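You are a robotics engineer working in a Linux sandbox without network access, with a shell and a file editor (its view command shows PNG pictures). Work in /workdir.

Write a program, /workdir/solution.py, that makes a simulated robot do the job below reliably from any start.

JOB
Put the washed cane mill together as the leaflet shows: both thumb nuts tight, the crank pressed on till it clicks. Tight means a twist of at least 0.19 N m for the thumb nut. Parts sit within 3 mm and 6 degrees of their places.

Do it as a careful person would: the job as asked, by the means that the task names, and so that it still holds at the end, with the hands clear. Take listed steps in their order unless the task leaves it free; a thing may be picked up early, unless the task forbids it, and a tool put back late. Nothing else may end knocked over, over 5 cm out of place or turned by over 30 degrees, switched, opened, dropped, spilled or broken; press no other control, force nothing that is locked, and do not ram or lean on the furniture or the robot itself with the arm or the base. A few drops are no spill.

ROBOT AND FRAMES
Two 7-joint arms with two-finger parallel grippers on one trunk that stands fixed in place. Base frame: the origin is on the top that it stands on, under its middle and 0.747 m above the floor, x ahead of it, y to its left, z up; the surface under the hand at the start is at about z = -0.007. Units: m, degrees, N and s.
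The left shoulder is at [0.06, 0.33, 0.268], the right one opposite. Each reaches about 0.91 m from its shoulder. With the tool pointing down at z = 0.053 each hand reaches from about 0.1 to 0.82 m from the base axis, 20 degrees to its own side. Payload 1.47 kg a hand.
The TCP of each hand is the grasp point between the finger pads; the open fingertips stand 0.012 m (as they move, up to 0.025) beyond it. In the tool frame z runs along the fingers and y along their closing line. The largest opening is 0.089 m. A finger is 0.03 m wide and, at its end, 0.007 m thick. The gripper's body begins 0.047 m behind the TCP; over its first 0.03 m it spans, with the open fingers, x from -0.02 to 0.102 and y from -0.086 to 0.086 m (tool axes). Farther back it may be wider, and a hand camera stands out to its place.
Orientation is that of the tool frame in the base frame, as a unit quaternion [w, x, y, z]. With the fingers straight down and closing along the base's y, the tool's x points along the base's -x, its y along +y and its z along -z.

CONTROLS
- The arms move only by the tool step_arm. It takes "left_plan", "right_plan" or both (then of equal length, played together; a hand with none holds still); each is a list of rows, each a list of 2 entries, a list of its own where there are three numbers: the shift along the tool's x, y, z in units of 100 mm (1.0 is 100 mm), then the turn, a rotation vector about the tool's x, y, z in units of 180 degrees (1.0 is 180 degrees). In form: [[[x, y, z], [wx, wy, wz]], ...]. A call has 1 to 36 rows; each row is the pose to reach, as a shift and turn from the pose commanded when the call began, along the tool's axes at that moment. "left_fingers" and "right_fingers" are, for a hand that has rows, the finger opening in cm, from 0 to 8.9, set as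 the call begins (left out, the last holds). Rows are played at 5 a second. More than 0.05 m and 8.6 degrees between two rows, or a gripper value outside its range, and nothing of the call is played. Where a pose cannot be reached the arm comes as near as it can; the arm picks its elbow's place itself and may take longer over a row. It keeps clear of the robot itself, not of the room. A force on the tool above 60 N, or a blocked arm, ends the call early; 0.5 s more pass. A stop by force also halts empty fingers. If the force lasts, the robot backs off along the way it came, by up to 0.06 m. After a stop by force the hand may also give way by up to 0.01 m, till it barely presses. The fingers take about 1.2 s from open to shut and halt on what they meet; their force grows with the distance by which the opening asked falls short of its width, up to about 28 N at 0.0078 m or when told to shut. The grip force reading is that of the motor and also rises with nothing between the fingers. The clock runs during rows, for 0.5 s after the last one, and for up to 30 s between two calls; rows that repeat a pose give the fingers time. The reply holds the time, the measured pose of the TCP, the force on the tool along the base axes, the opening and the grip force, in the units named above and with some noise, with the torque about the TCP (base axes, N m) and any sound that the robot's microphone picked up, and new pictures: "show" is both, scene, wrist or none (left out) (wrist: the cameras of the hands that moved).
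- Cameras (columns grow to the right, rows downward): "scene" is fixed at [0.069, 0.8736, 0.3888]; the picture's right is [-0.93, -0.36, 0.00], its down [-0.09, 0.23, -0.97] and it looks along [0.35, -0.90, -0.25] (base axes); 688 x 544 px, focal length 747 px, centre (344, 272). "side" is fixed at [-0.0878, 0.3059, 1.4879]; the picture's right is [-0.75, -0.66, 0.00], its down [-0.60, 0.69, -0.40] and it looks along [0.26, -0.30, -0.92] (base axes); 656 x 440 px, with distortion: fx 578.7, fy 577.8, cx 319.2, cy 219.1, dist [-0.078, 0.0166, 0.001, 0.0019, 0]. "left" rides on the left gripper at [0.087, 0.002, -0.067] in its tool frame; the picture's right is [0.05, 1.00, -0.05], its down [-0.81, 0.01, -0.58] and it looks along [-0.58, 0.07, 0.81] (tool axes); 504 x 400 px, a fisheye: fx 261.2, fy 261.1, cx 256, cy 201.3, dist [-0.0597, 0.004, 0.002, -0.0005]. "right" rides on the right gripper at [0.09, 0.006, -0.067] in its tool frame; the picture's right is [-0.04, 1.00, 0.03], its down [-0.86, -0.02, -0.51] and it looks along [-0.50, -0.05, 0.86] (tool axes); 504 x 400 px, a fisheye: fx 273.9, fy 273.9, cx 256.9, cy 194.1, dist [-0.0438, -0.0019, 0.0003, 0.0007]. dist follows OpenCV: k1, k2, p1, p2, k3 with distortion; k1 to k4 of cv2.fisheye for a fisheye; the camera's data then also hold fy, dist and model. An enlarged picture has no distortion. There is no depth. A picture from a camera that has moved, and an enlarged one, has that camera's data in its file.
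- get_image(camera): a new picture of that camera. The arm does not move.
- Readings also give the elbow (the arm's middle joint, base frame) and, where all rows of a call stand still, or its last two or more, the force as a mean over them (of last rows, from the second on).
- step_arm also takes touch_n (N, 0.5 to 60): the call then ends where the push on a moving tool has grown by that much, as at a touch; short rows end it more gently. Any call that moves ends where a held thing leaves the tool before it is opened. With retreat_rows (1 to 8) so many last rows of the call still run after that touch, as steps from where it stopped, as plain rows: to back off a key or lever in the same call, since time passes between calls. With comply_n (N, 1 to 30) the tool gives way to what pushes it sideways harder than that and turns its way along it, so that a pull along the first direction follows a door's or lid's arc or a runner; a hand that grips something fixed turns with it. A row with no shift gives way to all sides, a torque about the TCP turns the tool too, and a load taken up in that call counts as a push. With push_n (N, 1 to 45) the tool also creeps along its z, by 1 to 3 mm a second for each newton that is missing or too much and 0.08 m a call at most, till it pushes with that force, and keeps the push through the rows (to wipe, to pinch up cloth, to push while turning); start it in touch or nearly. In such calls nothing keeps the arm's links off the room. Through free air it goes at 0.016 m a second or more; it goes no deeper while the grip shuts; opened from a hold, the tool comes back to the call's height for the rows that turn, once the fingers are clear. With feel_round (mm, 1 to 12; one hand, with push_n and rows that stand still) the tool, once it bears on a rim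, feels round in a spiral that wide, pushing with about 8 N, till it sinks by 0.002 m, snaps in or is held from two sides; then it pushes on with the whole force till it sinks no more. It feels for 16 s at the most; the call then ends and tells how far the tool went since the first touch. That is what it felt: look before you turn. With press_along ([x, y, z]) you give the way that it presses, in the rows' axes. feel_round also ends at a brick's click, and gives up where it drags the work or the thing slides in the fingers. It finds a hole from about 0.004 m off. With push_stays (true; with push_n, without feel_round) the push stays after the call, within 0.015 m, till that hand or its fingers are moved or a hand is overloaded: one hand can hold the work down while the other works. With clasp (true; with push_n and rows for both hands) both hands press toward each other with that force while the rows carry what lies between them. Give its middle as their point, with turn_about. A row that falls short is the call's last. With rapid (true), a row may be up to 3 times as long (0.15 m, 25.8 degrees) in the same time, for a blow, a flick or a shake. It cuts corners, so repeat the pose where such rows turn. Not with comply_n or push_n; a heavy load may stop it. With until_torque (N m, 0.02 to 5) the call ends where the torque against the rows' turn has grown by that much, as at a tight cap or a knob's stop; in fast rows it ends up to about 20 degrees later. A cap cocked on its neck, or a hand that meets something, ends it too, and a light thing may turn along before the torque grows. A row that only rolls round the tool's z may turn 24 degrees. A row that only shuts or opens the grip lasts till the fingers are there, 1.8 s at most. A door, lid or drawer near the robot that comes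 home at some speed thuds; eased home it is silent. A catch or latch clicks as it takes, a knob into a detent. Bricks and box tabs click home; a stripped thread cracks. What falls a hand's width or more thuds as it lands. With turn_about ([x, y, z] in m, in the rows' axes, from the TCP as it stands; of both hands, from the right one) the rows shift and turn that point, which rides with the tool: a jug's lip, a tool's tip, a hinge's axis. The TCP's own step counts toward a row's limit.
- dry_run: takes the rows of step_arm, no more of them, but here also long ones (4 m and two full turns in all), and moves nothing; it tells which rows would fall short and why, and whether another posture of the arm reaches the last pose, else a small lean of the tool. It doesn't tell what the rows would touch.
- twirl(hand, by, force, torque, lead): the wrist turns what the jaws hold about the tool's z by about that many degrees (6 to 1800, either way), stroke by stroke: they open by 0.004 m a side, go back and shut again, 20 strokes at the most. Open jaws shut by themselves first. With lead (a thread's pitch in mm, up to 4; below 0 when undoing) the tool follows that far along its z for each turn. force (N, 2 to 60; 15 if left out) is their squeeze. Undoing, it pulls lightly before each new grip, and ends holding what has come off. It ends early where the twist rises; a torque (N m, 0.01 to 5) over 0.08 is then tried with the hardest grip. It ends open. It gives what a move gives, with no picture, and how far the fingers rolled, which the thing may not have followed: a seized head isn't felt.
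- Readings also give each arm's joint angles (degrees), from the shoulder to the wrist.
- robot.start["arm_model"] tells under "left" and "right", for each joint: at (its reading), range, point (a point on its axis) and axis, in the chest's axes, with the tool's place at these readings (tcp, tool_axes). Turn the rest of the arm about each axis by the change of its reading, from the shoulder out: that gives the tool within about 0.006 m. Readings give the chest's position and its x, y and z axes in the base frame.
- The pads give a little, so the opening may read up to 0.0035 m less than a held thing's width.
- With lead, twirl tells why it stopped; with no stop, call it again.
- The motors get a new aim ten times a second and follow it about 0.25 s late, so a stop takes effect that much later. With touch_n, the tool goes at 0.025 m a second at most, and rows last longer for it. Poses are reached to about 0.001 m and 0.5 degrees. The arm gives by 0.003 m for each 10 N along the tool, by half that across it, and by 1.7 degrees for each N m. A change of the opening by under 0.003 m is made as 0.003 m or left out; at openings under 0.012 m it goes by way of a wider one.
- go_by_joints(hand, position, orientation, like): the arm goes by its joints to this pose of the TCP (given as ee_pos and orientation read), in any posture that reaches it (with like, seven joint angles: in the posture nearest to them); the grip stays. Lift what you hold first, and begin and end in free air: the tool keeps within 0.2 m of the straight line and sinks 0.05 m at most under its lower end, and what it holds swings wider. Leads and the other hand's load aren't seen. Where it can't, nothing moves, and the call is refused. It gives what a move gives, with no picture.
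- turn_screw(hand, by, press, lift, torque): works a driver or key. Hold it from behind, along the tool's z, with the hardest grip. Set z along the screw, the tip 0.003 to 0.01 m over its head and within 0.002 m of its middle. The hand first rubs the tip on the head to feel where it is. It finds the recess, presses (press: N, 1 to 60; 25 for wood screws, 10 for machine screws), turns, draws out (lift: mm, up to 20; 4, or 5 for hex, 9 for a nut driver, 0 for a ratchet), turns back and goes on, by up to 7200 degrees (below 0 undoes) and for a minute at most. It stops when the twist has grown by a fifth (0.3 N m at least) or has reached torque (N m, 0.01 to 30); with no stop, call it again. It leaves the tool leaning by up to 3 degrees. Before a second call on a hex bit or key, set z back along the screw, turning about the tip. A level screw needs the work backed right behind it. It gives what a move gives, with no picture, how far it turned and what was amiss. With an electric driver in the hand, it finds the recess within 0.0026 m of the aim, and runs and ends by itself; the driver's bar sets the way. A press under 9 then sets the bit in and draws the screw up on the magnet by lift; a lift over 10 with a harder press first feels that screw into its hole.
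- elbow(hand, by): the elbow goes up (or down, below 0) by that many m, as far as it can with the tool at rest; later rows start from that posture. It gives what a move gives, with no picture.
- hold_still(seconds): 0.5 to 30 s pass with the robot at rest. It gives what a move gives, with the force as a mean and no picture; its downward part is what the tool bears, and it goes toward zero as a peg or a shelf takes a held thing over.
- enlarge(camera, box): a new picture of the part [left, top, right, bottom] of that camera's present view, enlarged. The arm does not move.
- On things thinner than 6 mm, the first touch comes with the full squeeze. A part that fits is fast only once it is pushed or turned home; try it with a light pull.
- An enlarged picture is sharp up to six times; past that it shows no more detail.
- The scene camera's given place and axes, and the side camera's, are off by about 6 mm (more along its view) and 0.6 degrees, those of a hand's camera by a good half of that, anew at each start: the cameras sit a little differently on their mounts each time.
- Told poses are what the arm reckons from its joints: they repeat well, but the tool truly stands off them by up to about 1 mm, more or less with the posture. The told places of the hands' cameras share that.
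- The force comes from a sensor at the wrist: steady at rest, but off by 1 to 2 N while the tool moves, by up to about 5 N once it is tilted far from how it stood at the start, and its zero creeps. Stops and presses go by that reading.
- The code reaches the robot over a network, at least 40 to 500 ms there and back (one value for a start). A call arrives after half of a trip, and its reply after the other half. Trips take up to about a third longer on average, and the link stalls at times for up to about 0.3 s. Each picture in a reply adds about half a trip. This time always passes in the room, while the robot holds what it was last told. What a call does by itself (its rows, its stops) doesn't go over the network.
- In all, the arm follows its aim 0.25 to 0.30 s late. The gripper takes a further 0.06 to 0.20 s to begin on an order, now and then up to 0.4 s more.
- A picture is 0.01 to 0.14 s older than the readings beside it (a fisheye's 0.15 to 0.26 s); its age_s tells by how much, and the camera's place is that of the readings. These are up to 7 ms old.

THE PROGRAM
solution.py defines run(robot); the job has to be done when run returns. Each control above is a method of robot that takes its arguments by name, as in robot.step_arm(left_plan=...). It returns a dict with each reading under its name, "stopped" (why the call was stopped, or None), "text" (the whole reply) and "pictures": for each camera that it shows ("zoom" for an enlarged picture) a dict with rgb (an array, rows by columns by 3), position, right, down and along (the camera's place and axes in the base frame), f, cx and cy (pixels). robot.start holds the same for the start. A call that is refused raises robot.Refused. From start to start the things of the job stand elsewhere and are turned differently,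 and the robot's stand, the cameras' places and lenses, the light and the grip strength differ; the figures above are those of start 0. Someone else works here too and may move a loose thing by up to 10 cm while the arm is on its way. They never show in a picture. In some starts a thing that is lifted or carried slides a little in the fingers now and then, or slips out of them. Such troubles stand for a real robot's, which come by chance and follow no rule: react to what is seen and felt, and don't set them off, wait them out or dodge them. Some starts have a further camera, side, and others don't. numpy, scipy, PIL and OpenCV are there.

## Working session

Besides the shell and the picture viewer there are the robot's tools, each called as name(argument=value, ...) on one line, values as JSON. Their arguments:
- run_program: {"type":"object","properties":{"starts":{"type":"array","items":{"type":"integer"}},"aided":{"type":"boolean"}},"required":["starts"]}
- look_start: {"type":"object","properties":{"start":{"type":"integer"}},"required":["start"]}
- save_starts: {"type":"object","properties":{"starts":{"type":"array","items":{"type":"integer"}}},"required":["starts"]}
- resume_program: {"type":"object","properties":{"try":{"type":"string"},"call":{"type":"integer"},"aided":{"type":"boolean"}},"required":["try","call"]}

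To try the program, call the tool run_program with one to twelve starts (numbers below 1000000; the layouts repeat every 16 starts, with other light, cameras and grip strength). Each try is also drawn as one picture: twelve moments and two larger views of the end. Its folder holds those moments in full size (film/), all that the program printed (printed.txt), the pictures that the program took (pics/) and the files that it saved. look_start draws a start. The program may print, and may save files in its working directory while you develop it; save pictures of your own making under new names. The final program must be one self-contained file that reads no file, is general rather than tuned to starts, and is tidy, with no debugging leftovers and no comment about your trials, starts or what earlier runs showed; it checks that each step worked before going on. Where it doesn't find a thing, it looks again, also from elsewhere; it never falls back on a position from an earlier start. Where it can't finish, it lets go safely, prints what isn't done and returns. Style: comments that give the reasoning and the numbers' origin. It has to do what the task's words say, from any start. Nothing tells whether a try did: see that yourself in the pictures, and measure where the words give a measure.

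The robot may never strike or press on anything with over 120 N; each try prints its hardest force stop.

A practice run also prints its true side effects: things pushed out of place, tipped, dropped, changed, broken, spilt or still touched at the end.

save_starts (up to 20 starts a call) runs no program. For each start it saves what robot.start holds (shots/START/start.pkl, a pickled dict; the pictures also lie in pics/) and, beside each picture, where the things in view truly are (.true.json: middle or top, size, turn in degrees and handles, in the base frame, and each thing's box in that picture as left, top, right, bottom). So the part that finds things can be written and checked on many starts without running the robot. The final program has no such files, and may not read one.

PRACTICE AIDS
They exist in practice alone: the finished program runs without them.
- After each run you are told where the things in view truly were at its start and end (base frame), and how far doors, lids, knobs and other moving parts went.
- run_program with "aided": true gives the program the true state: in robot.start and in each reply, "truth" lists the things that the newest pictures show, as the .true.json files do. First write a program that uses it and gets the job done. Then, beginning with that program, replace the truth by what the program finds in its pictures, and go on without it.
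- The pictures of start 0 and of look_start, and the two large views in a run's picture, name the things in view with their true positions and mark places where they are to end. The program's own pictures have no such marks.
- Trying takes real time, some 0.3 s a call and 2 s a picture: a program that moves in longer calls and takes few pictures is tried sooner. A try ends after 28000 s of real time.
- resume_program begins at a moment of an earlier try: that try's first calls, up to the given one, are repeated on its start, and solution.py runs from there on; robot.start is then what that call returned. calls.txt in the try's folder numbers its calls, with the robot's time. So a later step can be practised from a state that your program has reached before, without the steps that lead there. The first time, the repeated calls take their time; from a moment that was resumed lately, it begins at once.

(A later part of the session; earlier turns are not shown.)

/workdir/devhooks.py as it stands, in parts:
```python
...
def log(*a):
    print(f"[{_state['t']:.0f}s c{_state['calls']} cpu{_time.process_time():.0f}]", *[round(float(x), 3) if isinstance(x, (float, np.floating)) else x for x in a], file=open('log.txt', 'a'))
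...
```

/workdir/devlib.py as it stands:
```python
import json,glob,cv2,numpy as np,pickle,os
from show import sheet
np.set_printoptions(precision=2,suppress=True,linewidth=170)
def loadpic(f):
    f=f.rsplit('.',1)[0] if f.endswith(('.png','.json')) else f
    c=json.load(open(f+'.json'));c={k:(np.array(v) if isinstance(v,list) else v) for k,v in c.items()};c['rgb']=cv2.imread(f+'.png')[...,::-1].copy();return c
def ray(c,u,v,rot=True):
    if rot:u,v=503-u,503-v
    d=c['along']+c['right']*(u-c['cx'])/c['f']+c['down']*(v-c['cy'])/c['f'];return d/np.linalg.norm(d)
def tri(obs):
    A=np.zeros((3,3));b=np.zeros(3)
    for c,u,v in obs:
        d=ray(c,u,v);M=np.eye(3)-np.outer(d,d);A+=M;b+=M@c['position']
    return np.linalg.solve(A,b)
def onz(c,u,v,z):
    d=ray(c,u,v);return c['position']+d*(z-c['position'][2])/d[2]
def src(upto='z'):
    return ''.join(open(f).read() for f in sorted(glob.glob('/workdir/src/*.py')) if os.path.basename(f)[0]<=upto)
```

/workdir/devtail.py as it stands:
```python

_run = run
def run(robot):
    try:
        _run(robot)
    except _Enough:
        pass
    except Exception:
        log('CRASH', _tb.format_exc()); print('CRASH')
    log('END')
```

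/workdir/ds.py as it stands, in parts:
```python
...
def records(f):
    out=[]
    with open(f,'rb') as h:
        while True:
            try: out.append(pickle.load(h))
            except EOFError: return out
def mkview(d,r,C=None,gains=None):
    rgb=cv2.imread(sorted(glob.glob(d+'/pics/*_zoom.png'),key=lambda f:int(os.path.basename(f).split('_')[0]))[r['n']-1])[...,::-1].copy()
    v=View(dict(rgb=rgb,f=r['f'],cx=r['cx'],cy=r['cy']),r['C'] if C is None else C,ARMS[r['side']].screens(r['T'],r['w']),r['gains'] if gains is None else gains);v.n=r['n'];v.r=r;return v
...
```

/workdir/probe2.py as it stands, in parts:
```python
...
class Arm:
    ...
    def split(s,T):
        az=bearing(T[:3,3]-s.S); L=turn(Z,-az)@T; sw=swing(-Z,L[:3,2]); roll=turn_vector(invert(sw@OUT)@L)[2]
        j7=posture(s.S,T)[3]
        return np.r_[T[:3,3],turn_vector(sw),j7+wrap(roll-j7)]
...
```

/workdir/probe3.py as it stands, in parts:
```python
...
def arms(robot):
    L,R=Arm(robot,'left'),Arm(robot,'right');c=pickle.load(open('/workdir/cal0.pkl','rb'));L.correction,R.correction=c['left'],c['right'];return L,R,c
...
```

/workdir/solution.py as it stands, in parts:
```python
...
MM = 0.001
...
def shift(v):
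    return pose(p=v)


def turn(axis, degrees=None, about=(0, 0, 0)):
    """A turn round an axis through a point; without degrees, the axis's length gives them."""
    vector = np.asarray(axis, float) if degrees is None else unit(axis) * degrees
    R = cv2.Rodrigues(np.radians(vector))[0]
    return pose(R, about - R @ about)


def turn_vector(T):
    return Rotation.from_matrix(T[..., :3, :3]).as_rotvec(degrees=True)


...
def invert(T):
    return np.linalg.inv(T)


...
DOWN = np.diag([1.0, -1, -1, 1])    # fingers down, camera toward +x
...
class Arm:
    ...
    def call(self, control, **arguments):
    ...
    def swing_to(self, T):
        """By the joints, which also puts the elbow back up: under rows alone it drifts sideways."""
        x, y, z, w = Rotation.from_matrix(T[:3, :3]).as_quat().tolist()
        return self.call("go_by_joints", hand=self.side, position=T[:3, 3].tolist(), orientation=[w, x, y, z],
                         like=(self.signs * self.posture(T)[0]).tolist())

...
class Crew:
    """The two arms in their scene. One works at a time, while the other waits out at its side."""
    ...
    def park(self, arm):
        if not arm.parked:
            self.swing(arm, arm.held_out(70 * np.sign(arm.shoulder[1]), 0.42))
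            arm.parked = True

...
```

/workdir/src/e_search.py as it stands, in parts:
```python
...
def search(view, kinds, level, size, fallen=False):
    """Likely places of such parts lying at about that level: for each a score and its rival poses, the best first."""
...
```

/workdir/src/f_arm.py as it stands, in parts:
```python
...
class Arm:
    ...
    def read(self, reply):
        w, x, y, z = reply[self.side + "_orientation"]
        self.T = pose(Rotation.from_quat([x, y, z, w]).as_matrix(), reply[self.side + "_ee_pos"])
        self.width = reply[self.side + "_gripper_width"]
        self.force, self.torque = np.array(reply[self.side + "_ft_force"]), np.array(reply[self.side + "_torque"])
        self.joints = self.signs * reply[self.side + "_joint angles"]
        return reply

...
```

```bash
cd /workdir && grep -v " home \| review " runs/017_start1/log.txt | cut -c1-170 | head -120
```

```text
[12s c6 cpu1] mill 0.0 0.754 1163 [331.61  86.59  -4.4 ] -95.529
[76s c55 cpu3] calib [np.float64(0.78), np.float64(0.43), np.float64(0.41), np.float64(0.75), np.float64(0.69), np.float64(0.51), np.float64(0.47), np.float64(0.78), np.f
[76s c55 cpu3] [ 0.19 -4.55  2.89  0.04 -0.44 -0.15 -1.69 -4.17  0.44  0.01 -0.02 -0.05  6.7  -0.55  0.67  0.02  0.01  0.06 -0.81] rms 0.34 [0.46 0.81 0.44 1.02 0.17 0.73
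[76s c55 cpu4] calib [np.float64(0.77), np.float64(0.7), np.float64(0.73), np.float64(0.74), np.float64(0.69), np.float64(0.52), np.float64(0.72), np.float64(0.75), np.fl
[76s c55 cpu4] [ 0.69 -4.19  2.76  0.11 -0.5  -0.05 -1.5  -4.06 -0.07 -0.03 -0.03  0.04 -0.03 -0.5   0.86 -0.01 -0.01 -0.09 -0.88] rms 0.569 [0.46 0.75 1.03 0.77 0.46 1.9
[126s c129 cpu40] found feed plate 0.909 [ 366.54 -255.64   37.82] tilt 0.437
[126s c129 cpu40] found crank 0.879 [ 427.22 -186.99    9.87] tilt 90.213
[126s c129 cpu40] found bush 0.879 [190.44 315.25   5.8 ] tilt 0.592
[126s c129 cpu40] found bush 0.876 [235.05 308.29   6.17] tilt 0.341
[126s c129 cpu40] found bush 0.826 [419.69 177.71   7.33] tilt 0.318
[126s c129 cpu40] found bush 0.817 [546.6  374.67   4.97] tilt 0.484
[126s c129 cpu40] found bush 0.791 [546.16 486.86   5.46] tilt 0.947
[126s c129 cpu40] found short-axle roller 0.757 [ 88.17 129.08  51.53] tilt 0.233
[126s c129 cpu40] found thumb nut 0.74 [ 298.34 -389.06    4.54] tilt 7.102
[126s c129 cpu40] found chute 0.733 [ 317.29 -144.12   12.17] tilt 18.497
[126s c129 cpu40] found thumb nut 0.731 [229.57 179.35   5.38] tilt 2.414
[126s c129 cpu40] found bush 0.727 [511.74   4.51   6.07] tilt 0.731
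[126s c129 cpu40] found short-axle roller 0.714 [287.98 552.36  52.06] tilt 0.191
[126s c129 cpu40] found strainer 0.708 [ 433.22 -299.56   10.91] tilt 8.107
[126s c129 cpu40] found cup 0.693 [ 104.26 -149.51   11.79] tilt 0.281
[126s c129 cpu40] found top plate 0.533 [ 234.13 -215.86   14.1 ] tilt 1.431
[246s c240 cpu80] == carry bush in the base (middle) | bush [546.6  374.67   4.97] left cost 5.773 w 26.5 lean 0.484 0.011 final
[276s c244 cpu80] locate bush 0.951 157 [-0.08  0.4   1.45] tilt 0.468 z -0.172
[280s c247 cpu80] locate bush 0.957 322 [ 0.03 -0.03 -0.29] tilt 0.321 z -0.443
[286s c252 cpu80] closed 26.0 for 26.266 [0.1 0.4 0.4]
[290s c254 cpu80] hold 0.851 131 [0.85 0.31 0.26] [ 0.31 -0.12 -0.  ]
[293s c257 cpu80] hold 0.89 132 [-0.06 -0.11 -0.16] [ 0.14 -0.15  0.  ]
[300s c263 cpu80] hold 0.893 130 [-0.26 -0.44 -0.22] [ 0.03 -0.04  0.  ]
[300s c264 cpu80] host 0.803 316 [1.31 0.48 0.14]
[305s c268 cpu80] in [-0.27 -0.5  -0.84] [-0.3  0.5  2.9]
[308s c271 cpu80] confirm bush in the base (middle) 0.958 120 [-0.5  -0.31 -0.45] 0.405
[311s c272 cpu82] == carry bush in the base (left) | bush [511.74   4.51   6.07] right cost 5.899 w 26.5 lean 0.731 0.011 final
[322s c277 cpu82] locate bush 0.959 157 [0.15 0.11 0.09] tilt 0.5 z -0.435
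[326s c280 cpu82] locate bush 0.957 324 [ 0.3  -0.01  0.08] tilt 0.347 z -0.329
[335s c288 cpu82] closed 25.6 for 26.266 [0.4 0.9 0.1]
[339s c290 cpu82] hold 0.922 130 [ 0.32 -0.22  0.94] [-0.28 -0.21  0.  ]
[342s c293 cpu82] hold 0.896 127 [-0.96 -0.31  0.1 ] [ 0.06 -0.14  0.  ]
[350s c299 cpu82] hold 0.879 128 [-0.21 -0.23 -0.14] [-0.01 -0.02  0.  ]
[350s c300 cpu82] host 0.639 432 [ 1.15 -0.01  0.79]
[355s c304 cpu82] in [ 0.24 -0.08 -0.98] [-0.6  1.3 -0.5]
[358s c307 cpu82] confirm bush in the base (left) 0.988 147 [ 0.25 -0.23 -1.59] 0.519
[361s c308 cpu84] == carry bush in the base (right) | bush [546.16 486.86   5.46] left cost 5.889 w 26.5 lean 0.947 0.011 final
[370s c313 cpu84] locate bush 0.931 157 [-0.29  0.12  0.66] tilt 0.417 z -0.462
[374s c316 cpu84] locate bush 0.937 323 [-0.13  0.36 -0.12] tilt 0.321 z -0.57
[383s c324 cpu84] closed 26.0 for 26.266 [ 0.2 -0.1  0.4]
[387s c326 cpu84] hold 0.899 131 [-0.15  0.15  0.37] [-0.1   0.11  0.  ]
[390s c329 cpu84] hold 0.898 132 [-0.1   0.08 -0.28] [ 0.   -0.15 -0.  ]
[397s c335 cpu84] hold 0.855 134 [ 0.03 -0.15 -0.51] [ 0.04 -0.07  0.  ]
[397s c336 cpu84] host 0.655 388 [1.08 0.33 0.34]
[402s c340 cpu84] in [ 0.12 -0.59  8.2 ] [ 1.2 -1.7 -1.9]
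[417s c341 cpu84] felt [-0.36  0.52  4.21] [ 0.7 -0.5  0.5]
[418s c343 cpu84] hold 0.908 134 [ 0.26 -0.39 -0.11] [ 0.54  5.37 -0.21]
[418s c344 cpu84] host 0.648 385 [1.28 0.22 0.28]
[423s c348 cpu84] in [-0.27 -0.23  9.04] [-0.2  0.   0.7]
[435s c349 cpu84] felt [ 0.11 -0.62  5.36] [-1.1  0.8  1.1]
[436s c351 cpu85] hold 0.859 133 [-0.17 -0.3  -0.41] [ 0.15 -0.23 -0.06]
[436s c352 cpu85] host 0.65 449 [1.12 0.   0.28]
[441s c356 cpu85] in [ 0.03 -0.58  9.24] [-0.1  0.2  0.6]
[454s c357 cpu85] felt [-1.01  0.87  4.51] [0.3 0.3 1.1]
[455s c358 cpu85] TROUBLE the bush won't go in
[463s c362 cpu85] hold 0.83 133 [ 0.38 -0.43 -0.1 ] [ 0.76  5.39 -0.55]
[468s c365 cpu85] hold 0.823 133 [-0.15 -0.47 -0.09] [ 0.2  -0.07 -0.16]
[472s c369 cpu85] down [-0.16 -0.11 -0.53] [0.2 0.  0.7]
[478s c371 cpu86] == carry bush in the base (right) | bush [419.89 599.93   6.  ] left cost 5.903 w 26.5 lean 0.363 0.011 final
[482s c375 cpu86] locate bush 0.939 157 [-0.32 -0.06  0.43] tilt 0.37 z -0.148
[486s c378 cpu86] locate bush 0.926 322 [-0.18  0.27 -0.42] tilt 0.282 z -0.551
[495s c386 cpu86] closed 26.0 for 26.266 [ 0.2 -0.1  0.5]
[499s c388 cpu86] hold 0.824 131 [-0.19  0.17  0.06] [ 0.47 -0.49  0.01]
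[503s c391 cpu87] hold 0.895 131 [-0.39  0.02 -0.35] [-0.01 -0.11 -0.  ]
[510s c397 cpu87] hold 0.855 132 [-0.14 -0.07 -0.23] [ 0.01 -0.03  0.  ]
[510s c398 cpu87] host 0.647 399 [1.07 0.15 0.06]
[512s c400 cpu87] in [-0.03 -0.34  9.23] [ 0.1 -0.1  0.7]
[520s c401 cpu87] felt [-0.52 -0.24  5.34] [0.5 0.1 0.8]
[522s c403 cpu87] hold 0.85 132 [ 0.18 -0.13 -0.04] [ 0.44  1.86 -0.04]
[522s c404 cpu87] host 0.685 381 [1.26 0.28 0.17]
[527s c408 cpu87] in [-0.16 -0.12  9.16] [-0.3  0.3  0.7]
[544s c409 cpu87] felt [-0.6  -0.43  4.36] [ 2.  13.3  8.7]
[545s c411 cpu87] hold 0.874 131 [-0.08 -0.27 -0.  ] [ 1.34 -0.06 -0.15]
[545s c412 cpu87] host 0.642 434 [1.46 0.68 0.01]
[550s c416 cpu87] in [-0.23 -0.19  9.46] [-0.2 -0.1  0.7]
[561s c417 cpu87] felt [-0.93 -0.93  4.65] [ 0.1 -0.1  0.8]
[562s c418 cpu87] TROUBLE the bush won't go in
[569s c422 cpu87] hold 0.86 130 [ 0.19 -0.54  0.09] [ 0.96  4.92 -0.34]
[573s c425 cpu87] hold 0.85 133 [-0.02 -0.37 -0.12] [ 0.19 -0.09 -0.09]
[578s c429 cpu87] down [-1.07  0.11 -0.65] [ 0.  -0.1  0.8]
[583s c431 cpu89] == carry bush in the base (right) | bush [419.02 600.18   5.88] left cost 5.903 w 26.5 lean 0.656 0.011 final
[586s c435 cpu89] locate bush 0.939 157 [-0.35 -0.17  0.56] tilt 0.353 z -0.149
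[591s c438 cpu89] locate bush 0.939 322 [-0.09  0.34 -0.43] tilt 0.304 z -0.566
[600s c446 cpu89] closed 26.0 for 26.266 [-0.5  0.1  0.5]
[604s c448 cpu89] hold 0.812 132 [ 0.19  0.44 -0.67] [ 0.06  0.13 -0.  ]
[608s c451 cpu89] hold 0.893 131 [-0.08  0.3  -0.46] [-0.11 -0.17  0.  ]
[614s c457 cpu89] hold 0.855 131 [ 0.11 -0.06 -0.27] [-0.02 -0.15  0.  ]
[614s c458 cpu89] host 0.632 413 [1.15 0.25 0.36]
[620s c462 cpu89] in [ 0.11 -0.24 -0.96] [-0.8  0.4  2.8]
[623s c465 cpu89] confirm bush in the base (right) 0.97 120 [-0.12  0.11 -0.95] 0.392
[773s c650 cpu140] TROUBLE no long-axle roller is to be seen
[955s c834 cpu202] TROUBLE no long-axle roller is to be seen
[1065s c944 cpu217] found long-axle roller 0.744 [217.09  13.29  72.64] tilt 0.114
[1065s c944 cpu217] == carry long-axle roller in its bush (middle) | long-axle roller [217.09  13.29  72.64] left cost 4.431 w 11.3 lean 0.114 0.011 final
[1074s c948 cpu218] locate long-axle roller 0.777 378 [ 0.26  1.87 -0.27] tilt 0.159 z 7.277
[1078s c951 cpu218] locate long-axle roller 0.789 793 [0.25 0.08 0.9 ] tilt 0.161 z 8.174
[1087s c957 cpu218] closed 11.1 for 11.2 [-0.3 -0.2  0.8]
[1091s c959 cpu218] hold 0.7 289 [ 0.26  0.23 -1.67] [ 0.19 -0.04 -0.21]
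[1094s c962 cpu218] hold 0.668 289 [-0.37 -0.38 -0.3 ] [ 0.48 -0.42  0.08]
[1100s c968 cpu218] hold 0.704 288 [-0.33 -0.14 -0.17] [-0.1   0.04  0.13]
[1100s c969 cpu218] host 0.76 200 [0.62 0.1  0.32]
[1106s c973 cpu218] in [-0.29 -0.45 -1.27] [-0.3  0.  -1.2]
[1109s c976 cpu218] confirm long-axle roller in its bush (middle) 0.771 411 [-0.46  0.04 -1.49] 0.342
[1110s c977 cpu219] == carry short-axle roller in its bush (left) | short-axle roller [287.98 552.36  52.06] left cost 4.552 w 11.3 lean 0.191 0.011 final
[1114s c981 cpu219] locate short-axle roller 0.768 357 [ 0.56 -0.38 -1.09] tilt 0.108 z -1.982
[1118s c984 cpu219] locate short-axle roller 0.801 718 [-0.02 -0.12  0.65] tilt 0.113 z -1.335
[1128s c992 cpu219] closed 11.1 for 11.2 [-0.4 -0.2  0.8]
[1133s c994 cpu219] hold 0.841 261 [ 0.41  0.21 -0.36] [ 0.18 -0.14  0.02]
[1136s c997 cpu219] hold 0.84 265 [-0.08  0.07 -0.41] [-0.01 -0.05 -0.04]
[1143s c1003 cpu219] hold 0.813 265 [-0.45 -0.28 -0.46] [ 0.25 -0.24  0.08]
[1143s c1004 cpu219] host 0.624 178 [ 1.05 -0.42  0.44]
[1149s c1008 cpu219] in [-1.09 -0.17 -1.33] [-0.3 -0.1 -0.6]
[1152s c1011 cpu219] confirm short-axle roller in its bush (left) 0.82 339 [-1.62  0.18 -1.62] 0.389
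[1154s c1012 cpu220] == carry short-axle roller in its bush (right) | short-axle roller [ 88.17 129.08  51.53] right cost 4.644 w 11.3 lean 0.233 0.011 final
[1163s c1017 cpu220] locate short-axle roller 0.829 358 [ 0.07  0.29 -0.01] tilt 0.061 z -1.432
```

```bash
cd /workdir && cat > rp.py <<'E'
# rp.py RUN from to : compact replies
import sys,re
d,a,b=sys.argv[1],int(sys.argv[2]),int(sys.argv[3])
for l in open(f'runs/{d}/replies.txt'):
    n,side=l.split()[:2]
    if a<=int(n)<=b:
        head,rest=l.strip().split(' -> ',1);o='right_' if side=='left' else 'left_'
        f=[x.replace(side+'_','') for x in rest.split(' | ') if not x.startswith((o,'chest')) and not any(k in x for k in('_orientation','_elbow','_joint angles' if len(sys.argv)<5 else '@@'))]
        print(re.sub(r"'press_along': \[.*?\]",'',head),'|'.join(f).replace('gripper_',''))
E
python3 rp.py 017_start1 336 349; grep " home " runs/017_start1/log.txt | sed -n 1,24p
```

```text
337 left step_arm {} t: 398.2|ee_pos: [0.3341, 0.033, 0.085]|ft_force: [0.3, -0.2, 0.0]|torque: [0.01, 0.05, -0.01]|width: 0.026|force: 27.6|left joints allow a turn about the tool's z of: [150.0, -190.0]
338 left step_arm {} t: 399.2|ee_pos: [0.3349, 0.0318, 0.0859]|ft_force: [0.3, -0.1, -0.2]|torque: [0.0, 0.05, -0.01]|width: 0.026|force: 27.9|left joints allow a turn about the tool's z of: [150.0, -190.0]
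339 left step_arm {} t: 400.3|ee_pos: [0.3343, 0.033, 0.0857]|ft_force: [0.4, -0.1, -0.2]|torque: [0.01, 0.05, -0.01]|width: 0.026|force: 28.3|left joints allow a turn about the tool's z of: [150.0, -190.0]
340 left step_arm {'touch_n': 6} t: 401.9|ee_pos: [0.3347, 0.0321, 0.0795]|ft_force: [1.2, -1.7, -1.9]|torque: [-0.01, 0.0, 0.0]|width: 0.026|force: 28.3|left joints allow a turn about the tool's z of: [150.0, -190.0]|stopped in row 6 (left hand): the force on the tool changed by as much as was asked; the commanded pose now lies on the row's line, as far along as the tool got
341 left step_arm {'push_n': 10, 'feel_round': 3, } t: 416.6|ee_pos: [0.333, 0.033, 0.0755]|ft_force: [0.7, -0.5, 0.5]|mean force: [0.05, -0.82, 7.83]|torque: [-0.02, 0.09, 0.01]|width: 0.026|force: 28.2|left joints allow a turn about the tool's z of: [160.0, -190.0]|the left tool went since the first touch: [-0.0014, 0.0006, -0.0029]|stopped in row 3 (left hand): it sank and bears again, or is held from two sides; the commanded pose is now the measured one
342 left step_arm {} t: 417.8|ee_pos: [0.3344, 0.0326, 0.09]|ft_force: [0.1, -0.1, -0.1]|torque: [0.0, 0.04, 0.0]|width: 0.026|force: 27.7|left joints allow a turn about the tool's z of: [150.0, -190.0]
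345 left step_arm {} t: 419.1|ee_pos: [0.336, 0.0308, 0.085]|ft_force: [0.0, -0.1, -0.2]|torque: [0.01, 0.01, 0.0]|width: 0.026|force: 27.9|left joints allow a turn about the tool's z of: [160.0, -190.0]
346 left step_arm {} t: 420.1|ee_pos: [0.3347, 0.0311, 0.0858]|ft_force: [0.0, -0.2, -0.2]|torque: [0.02, 0.0, 0.0]|width: 0.026|force: 27.6|left joints allow a turn about the tool's z of: [160.0, -190.0]
347 left step_arm {} t: 421.1|ee_pos: [0.3363, 0.0306, 0.0854]|ft_force: [-0.2, -0.3, -0.2]|torque: [0.02, -0.02, -0.01]|width: 0.026|force: 28.2|left joints allow a turn about the tool's z of: [160.0, -190.0]
348 left step_arm {'touch_n': 6} t: 422.8|ee_pos: [0.3354, 0.0306, 0.0803]|ft_force: [-0.2, 0.0, 0.7]|torque: [0.03, 0.02, 0.01]|width: 0.026|force: 27.8|left joints allow a turn about the tool's z of: [160.0, -190.0]|stopped in row 5 (left hand): the force on the tool changed by as much as was asked; the commanded pose now lies on the row's line, as far along as the tool got
349 left step_arm {'push_n': 10, 'feel_round': 3, } t: 434.6|ee_pos: [0.3362, 0.0303, 0.0766]|ft_force: [-1.1, 0.8, 1.1]|mean force: [-0.98, 0.69, 7.87]|torque: [0.12, -0.03, 0.04]|width: 0.026|force: 27.5|left joints allow a turn about the tool's z of: [160.0, -190.0]|the left tool went since the first touch: [0.0007, -0.0001, -0.0039]|stopped in row 3 (left hand): it sank and bears again, or is held from two sides; the commanded pose is now the measured one
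[280s c247 cpu80] home [ 0.05 -0.49  0.02] [ 0.01 -0.22  0.1 ]
[281s c248 cpu80] home [ 0.57 -0.64 -0.3 ] [-0.   -0.11 -0.13]
[282s c249 cpu80] home [-0.33  0.86 -0.1 ] [-0.   -0.11 -0.13]
[285s c251 cpu80] home [-0.03 -0.04 -0.01] [-0.    0.   -0.02]
[285s c251 cpu80] home [-0.03 -0.04 -0.01] [-0.    0.   -0.02]
[285s c251 cpu80] home [-0.03 -0.04 -0.01] [-0.    0.   -0.02]
[293s c258 cpu80] home [0.35 0.19 0.1 ] [ 0.03 -0.1   0.12]
[294s c259 cpu80] home [ 0.25  0.06 -0.13] [-0.12 -0.14  0.13]
[295s c260 cpu80] home [ 0.15 -0.84 -0.33] [ 0.01  0.3  -0.38]
[300s c264 cpu80] home [0.15 0.37 3.79] [ 0.16 -0.04  0.28]
[301s c265 cpu80] home [-0.62 -0.04 -0.16] [ 0.06 -0.08 -0.16]
[302s c266 cpu80] home [ 0.68 -0.14 -0.26] [ 0.06 -0.08 -0.16]
[326s c280 cpu82] home [-0.45  0.03  0.66] [ 0.03  0.1  -0.05]
[327s c281 cpu82] home [ 0.83 -0.31 -0.65] [ 0.03 -0.11 -0.06]
[328s c282 cpu82] home [-0.27  0.09  0.15] [ 0.03 -0.11 -0.06]
[331s c284 cpu82] home [-0.17  0.19 -0.23] [-0.14  0.08  0.17]
[332s c285 cpu82] home [-0.17  0.09 -0.23] [-0.14  0.08  0.17]
[333s c286 cpu82] home [ 1.03 -0.41 -0.33] [-0.14  0.08  0.17]
[342s c294 cpu82] home [ 0.55 -0.8   0.  ] [-0.    0.16 -0.1 ]
[345s c295 cpu82] home [-0.83  1.01 -0.36] [ 0.06  0.04 -0.04]
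[346s c296 cpu82] home [-0.33 -0.39  0.44] [-0.07 -0.43  0.48]
[350s c300 cpu82] home [-1.29  0.05  2.97] [-0.11  0.46 -0.25]
[351s c301 cpu82] home [ 0.92 -0.12  0.1 ] [-0.18 -0.13 -0.2 ]
[352s c302 cpu82] home [-0.48  0.18 -0.1 ] [-0.18 -0.13 -0.2 ]
```

```bash
cd /workdir && cat > p_small.py <<'E'
def run(robot):
    c=Crew(robot)
    for a in sorted(c.arms,key=lambda a:-a.T[1,3]*np.sign(a.shoulder[1])): c.park(a)
    a=c.arms[0];T=shift((0.40,0.45,0.2))@turn(Z,30)@DOWN
    a.swing_to(T);cmd=T.copy()
    def show(w): log(w,'err',(a.T[:3,3]-cmd[:3,3])@T[:3,:3]/MM,turn_vector(a.T@invert(cmd)))
    def go(v,n=1,rep=0,**k):
        nonlocal cmd
        rows=[[(np.array(v)*(i+1)/n/100).tolist(),[0,0,0]] for i in range(n)];rows+=[rows[-1]]*rep
        a.call('step_arm',left_plan=rows,**k);cmd=cmd@shift(np.array(v)*MM);show(f'go {v} n{n} r{rep} {k or ""}')
    show('swing')
    for i in range(2): a.call('hold_still',seconds=0.7);show('hold')
    for i in range(2): go((0,0,0))
    for d in (0.3,0.3,0.3,-0.3,-0.6,0.6,-1.2): go((d,0,0))
    a.call('hold_still',seconds=1.5);show('hold')
    go((0,0,100),9,1)
    for i in range(3): a.call('hold_still',seconds=0.7);show('hold')
    go((0,0,0))
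    go((0,0,-100),9,4)
    go((0,0,60),5,0)
    for i in range(6): go((0,0,4),2,touch_n=6)
    for i in range(3): go((0,0,4),2)
    go((0,0,-30),3)
    for i in range(3): go((0,0,12),6,touch_n=6)
    for v in ((5,0,0),(-5,0,0),(0,5,0),(0,-5,0)): go(v,2,2)
E
cat src/*.py devhooks.py p_small.py devtail.py > solution.py
```

```text
(no output)
```

run_program(starts=[1], aided=true)

```text
start 1: the program ran to its end; ended at 55 s after 39 calls; force stops 0; side effects: none; picture: runs/018_start1/film.png
truly, at the start (base frame, m): short-axle roller middle [0.089, 0.13, 0.053], turned 12.0 degrees; long-axle roller middle [0.219, 0.014, 0.075], turned -109.0 degrees; short-axle roller middle [0.289, 0.553, 0.053], turned -75.0 degrees; flanged bush middle [0.191, 0.316, 0.006], turned 132.0 degrees; flanged bush middle [0.547, 0.375, 0.006], turned 175.0 degrees; flanged bush middle [0.42, 0.178, 0.006], turned -106.0 degrees; flanged bush middle [0.236, 0.309, 0.006], turned -1.0 degrees; flanged bush middle [0.547, 0.487, 0.006], turned -101.0 degrees; flanged bush middle [0.513, 0.005, 0.006], turned -169.0 degrees; mill top plate middle [0.236, -0.216, 0.017], turned -100.0 degrees; feed plate middle [0.368, -0.256, 0.037], turned -91.0 degrees; juice chute middle [0.319, -0.145, 0.011], turned -81.0 degrees; tasting cup middle [0.105, -0.15, 0.012], turned -45.0 degrees; juice strainer middle [0.434, -0.3, 0.01], turned 173.0 degrees; thumb nut middle [0.229, 0.18, 0.004], turned 131.0 degrees; thumb nut middle [0.3, -0.39, 0.004], turned 163.0 degrees
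truly, at the end (base frame, m): short-axle roller middle [0.089, 0.13, 0.053], turned 12.0 degrees; long-axle roller middle [0.219, 0.014, 0.075], turned -109.0 degrees; short-axle roller middle [0.289, 0.553, 0.053], turned -75.0 degrees; flanged bush middle [0.191, 0.316, 0.006], turned 132.0 degrees; flanged bush middle [0.547, 0.375, 0.006], turned 175.0 degrees; flanged bush middle [0.42, 0.178, 0.006], turned -106.0 degrees; flanged bush middle [0.236, 0.309, 0.006], turned -1.0 degrees; flanged bush middle [0.547, 0.487, 0.006], turned -101.0 degrees; flanged bush middle [0.513, 0.005, 0.006], turned -169.0 degrees; mill top plate middle [0.236, -0.216, 0.017], turned -100.0 degrees; feed plate middle [0.368, -0.256, 0.037], turned -91.0 degrees; juice chute middle [0.319, -0.145, 0.011], turned -81.0 degrees; tasting cup middle [0.105, -0.15, 0.012], turned -45.0 degrees; juice strainer middle [0.434, -0.3, 0.01], turned 173.0 degrees; thumb nut middle [0.229, 0.18, 0.004], turned 131.0 degrees; thumb nut middle [0.3, -0.39, 0.004], turned 163.0 degrees
```

```bash
cd /workdir && cut -d']' -f2- runs/018_start1/log.txt
```

```text
 swing err [-0.32  0.16 -0.4 ] [-0.09  0.33 -0.2 ]
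 hold err [0.26 0.15 0.1 ] [-0.2   0.3   0.02]
 hold err [0.17 0.1  0.1 ] [-0.2   0.3   0.02]
 go (0, 0, 0) n1 r0  err [0.17 0.1  0.1 ] [-0.2   0.3   0.02]
 go (0, 0, 0) n1 r0  err [0.17 0.1  0.1 ] [-0.2   0.3   0.02]
 go (0.3, 0, 0) n1 r0  err [-0.13  0.1   0.1 ] [-0.2   0.3   0.02]
 go (0.3, 0, 0) n1 r0  err [-0.43  0.1   0.1 ] [-0.2   0.3   0.02]
 go (0.3, 0, 0) n1 r0  err [-0.73  0.1   0.1 ] [-0.2   0.3   0.02]
 go (-0.3, 0, 0) n1 r0  err [-0.43  0.1   0.1 ] [-0.2   0.3   0.02]
 go (-0.6, 0, 0) n1 r0  err [0.17 0.1  0.1 ] [-0.2   0.3   0.02]
 go (0.6, 0, 0) n1 r0  err [-0.43  0.1   0.1 ] [-0.2   0.3   0.02]
 go (-1.2, 0, 0) n1 r0  err [0.77 0.1  0.1 ] [-0.2   0.3   0.02]
 hold err [0.77 0.1  0.1 ] [-0.2   0.3   0.02]
 go (0, 0, 100) n9 r1  err [ 0.05  0.15 -0.2 ] [-0.2   0.3   0.02]
 hold err [-0.03  0.1  -0.1 ] [-0.2   0.3   0.02]
 hold err [-0.03  0.1  -0.1 ] [-0.2   0.3   0.02]
 hold err [-0.03  0.1  -0.1 ] [-0.2   0.3   0.02]
 go (0, 0, 0) n1 r0  err [-0.03  0.1  -0.1 ] [-0.2   0.3   0.02]
 go (0, 0, -100) n9 r4  err [-0.43 -0.02  0.4 ] [-0.06  0.22  0.02]
 go (0, 0, 60) n5 r0  err [-0.29 -0.05 -0.1 ] [-0.06  0.22  0.02]
 go (0, 0, 4) n2 r0 {'touch_n': 6} err [-0.42 -0.24 -0.1 ] [-0.06  0.22  0.02]
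 go (0, 0, 4) n2 r0 {'touch_n': 6} err [-0.38 -0.1   0.6 ] [-0.06  0.22  0.02]
 go (0, 0, 4) n2 r0 {'touch_n': 6} err [0.24 0.02 0.  ] [-0.06  0.22  0.02]
 go (0, 0, 4) n2 r0 {'touch_n': 6} err [0.36 0.21 0.2 ] [-0.06  0.22  0.02]
 go (0, 0, 4) n2 r0 {'touch_n': 6} err [ 0.51 -0.05 -0.3 ] [-0.06  0.22  0.02]
 go (0, 0, 4) n2 r0 {'touch_n': 6} err [-0.16 -0.09  0.6 ] [-0.06  0.22  0.02]
 go (0, 0, 4) n2 r0  err [ 0.03 -0.21  0.1 ] [-0.06  0.22  0.02]
 go (0, 0, 4) n2 r0  err [-0.17  0.13  0.6 ] [-0.06  0.22  0.02]
 go (0, 0, 4) n2 r0  err [ 0.12 -0.16  0.1 ] [-0.06  0.22  0.02]
 go (0, 0, -30) n3 r0  err [ 0.18  0.33 -0.6 ] [-0.03  0.11  0.02]
 go (0, 0, 12) n6 r0 {'touch_n': 6} err [0.1  0.06 0.2 ] [-0.06  0.22  0.02]
 go (0, 0, 12) n6 r0 {'touch_n': 6} err [ 0.15 -0.03  0.2 ] [-0.06  0.22  0.02]
 go (0, 0, 12) n6 r0 {'touch_n': 6} err [ 0.45  0.26 -0.  ] [-0.06  0.22  0.02]
 go (5, 0, 0) n2 r2  err [-0.18 -0.11  0.4 ] [-0.06  0.22  0.02]
 go (-5, 0, 0) n2 r2  err [ 0.29 -0.06  0.1 ] [-0.06  0.22  0.02]
 go (0, 5, 0) n2 r2  err [ 0.18 -0.28  0.4 ] [-0.06  0.22  0.02]
 go (0, -5, 0) n2 r2  err [0.02 0.01 0.6 ] [-0.06  0.22  0.02]
 END
```

```bash
cd /workdir
cat > t_x.py <<'E'
from ds import *
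import re
d='runs/017_start1';R=records(d+'/views.pkl')
pos={}
for l in open(d+'/replies.txt'):
    n,side=l.split()[:2];pos[int(n)]=(side,np.array(eval(re.search(side+r'_ee_pos: (\[.*?\])',l)[1])),l.split()[2])
for side in('left','right'):
  for ctl in('hold_still','step_arm'):
    D=np.array([(r['T'][:3,3]-pos[r['call']-1][1])@r['T'][:3,:3]/MM for r in R if r['call']-1 in pos and r['side']==side and pos[r['call']-1][2]==ctl])
    print(side,ctl,len(D),D.mean(0),D.std(0))
ims=[]
for c in (335,336,343,344):
    r=[r for r in R if r['call']==c][0];ims.append(cv2.resize(mkview(d,r).rgb[::-1,::-1],(380,380)));print(c,r['T'][:3,3]/MM,r['T'][:3,0],r['T'][:3,2])
cv2.imwrite('v/a.png',np.hstack(ims)[...,::-1])
E
export OPENBLAS_NUM_THREADS=1; python3 t_x.py; for c in 268 304 400 462; do python3 rp.py 017_start1 $c $c | cut -c1-170; done
```

```text
left hold_still 67 [-0.11 -0.14 -0.15] [0.15 0.15 0.13]
left step_arm 31 [-0.13 -0.19 -0.17] [0.16 0.14 0.13]
right hold_still 68 [-0.22 -0.08 -0.21] [0.17 0.18 0.16]
right step_arm 11 [-0.13 -0.12 -0.27] [0.13 0.14 0.12]
335 [333.83  33.12  89.39] [ 0.42 -0.91 -0.  ] [ 0.    0.01 -1.  ]
336 [333.83  33.12  89.39] [ 0.42 -0.91 -0.  ] [ 0.    0.01 -1.  ]
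343 [334.59  33.05  90.2 ] [ 0.41 -0.91 -0.  ] [ 0.01  0.   -1.  ]
344 [334.62  32.97  90.2 ] [ 0.41 -0.91 -0.  ] [ 0.01  0.   -1.  ]
268 left step_arm {'touch_n': 6} t: 305.3|ee_pos: [0.339, 0.0865, 0.0701]|ft_force: [-0.3, 0.5, 2.9]|torque: [-0.02, 0.03, -0.01]|width: 0.026|force: 27.5|left joints all
304 right step_arm {'touch_n': 6} t: 355.4|ee_pos: [0.3445, 0.1382, 0.0715]|ft_force: [-0.6, 1.3, -0.5]|torque: [-0.18, 0.1, 0.0]|width: 0.0256|force: 27.7|right joints a
400 left step_arm {'touch_n': 6} t: 512.5|ee_pos: [0.3346, 0.0327, 0.0796]|ft_force: [0.1, -0.1, 0.7]|torque: [-0.01, 0.01, 0.04]|width: 0.026|force: 27.7|left joints all
462 left step_arm {'touch_n': 6} t: 620.1|ee_pos: [0.3342, 0.0327, 0.0692]|ft_force: [-0.8, 0.4, 2.8]|torque: [0.01, 0.0, 0.0]|width: 0.026|force: 27.7|left joints allow 
```

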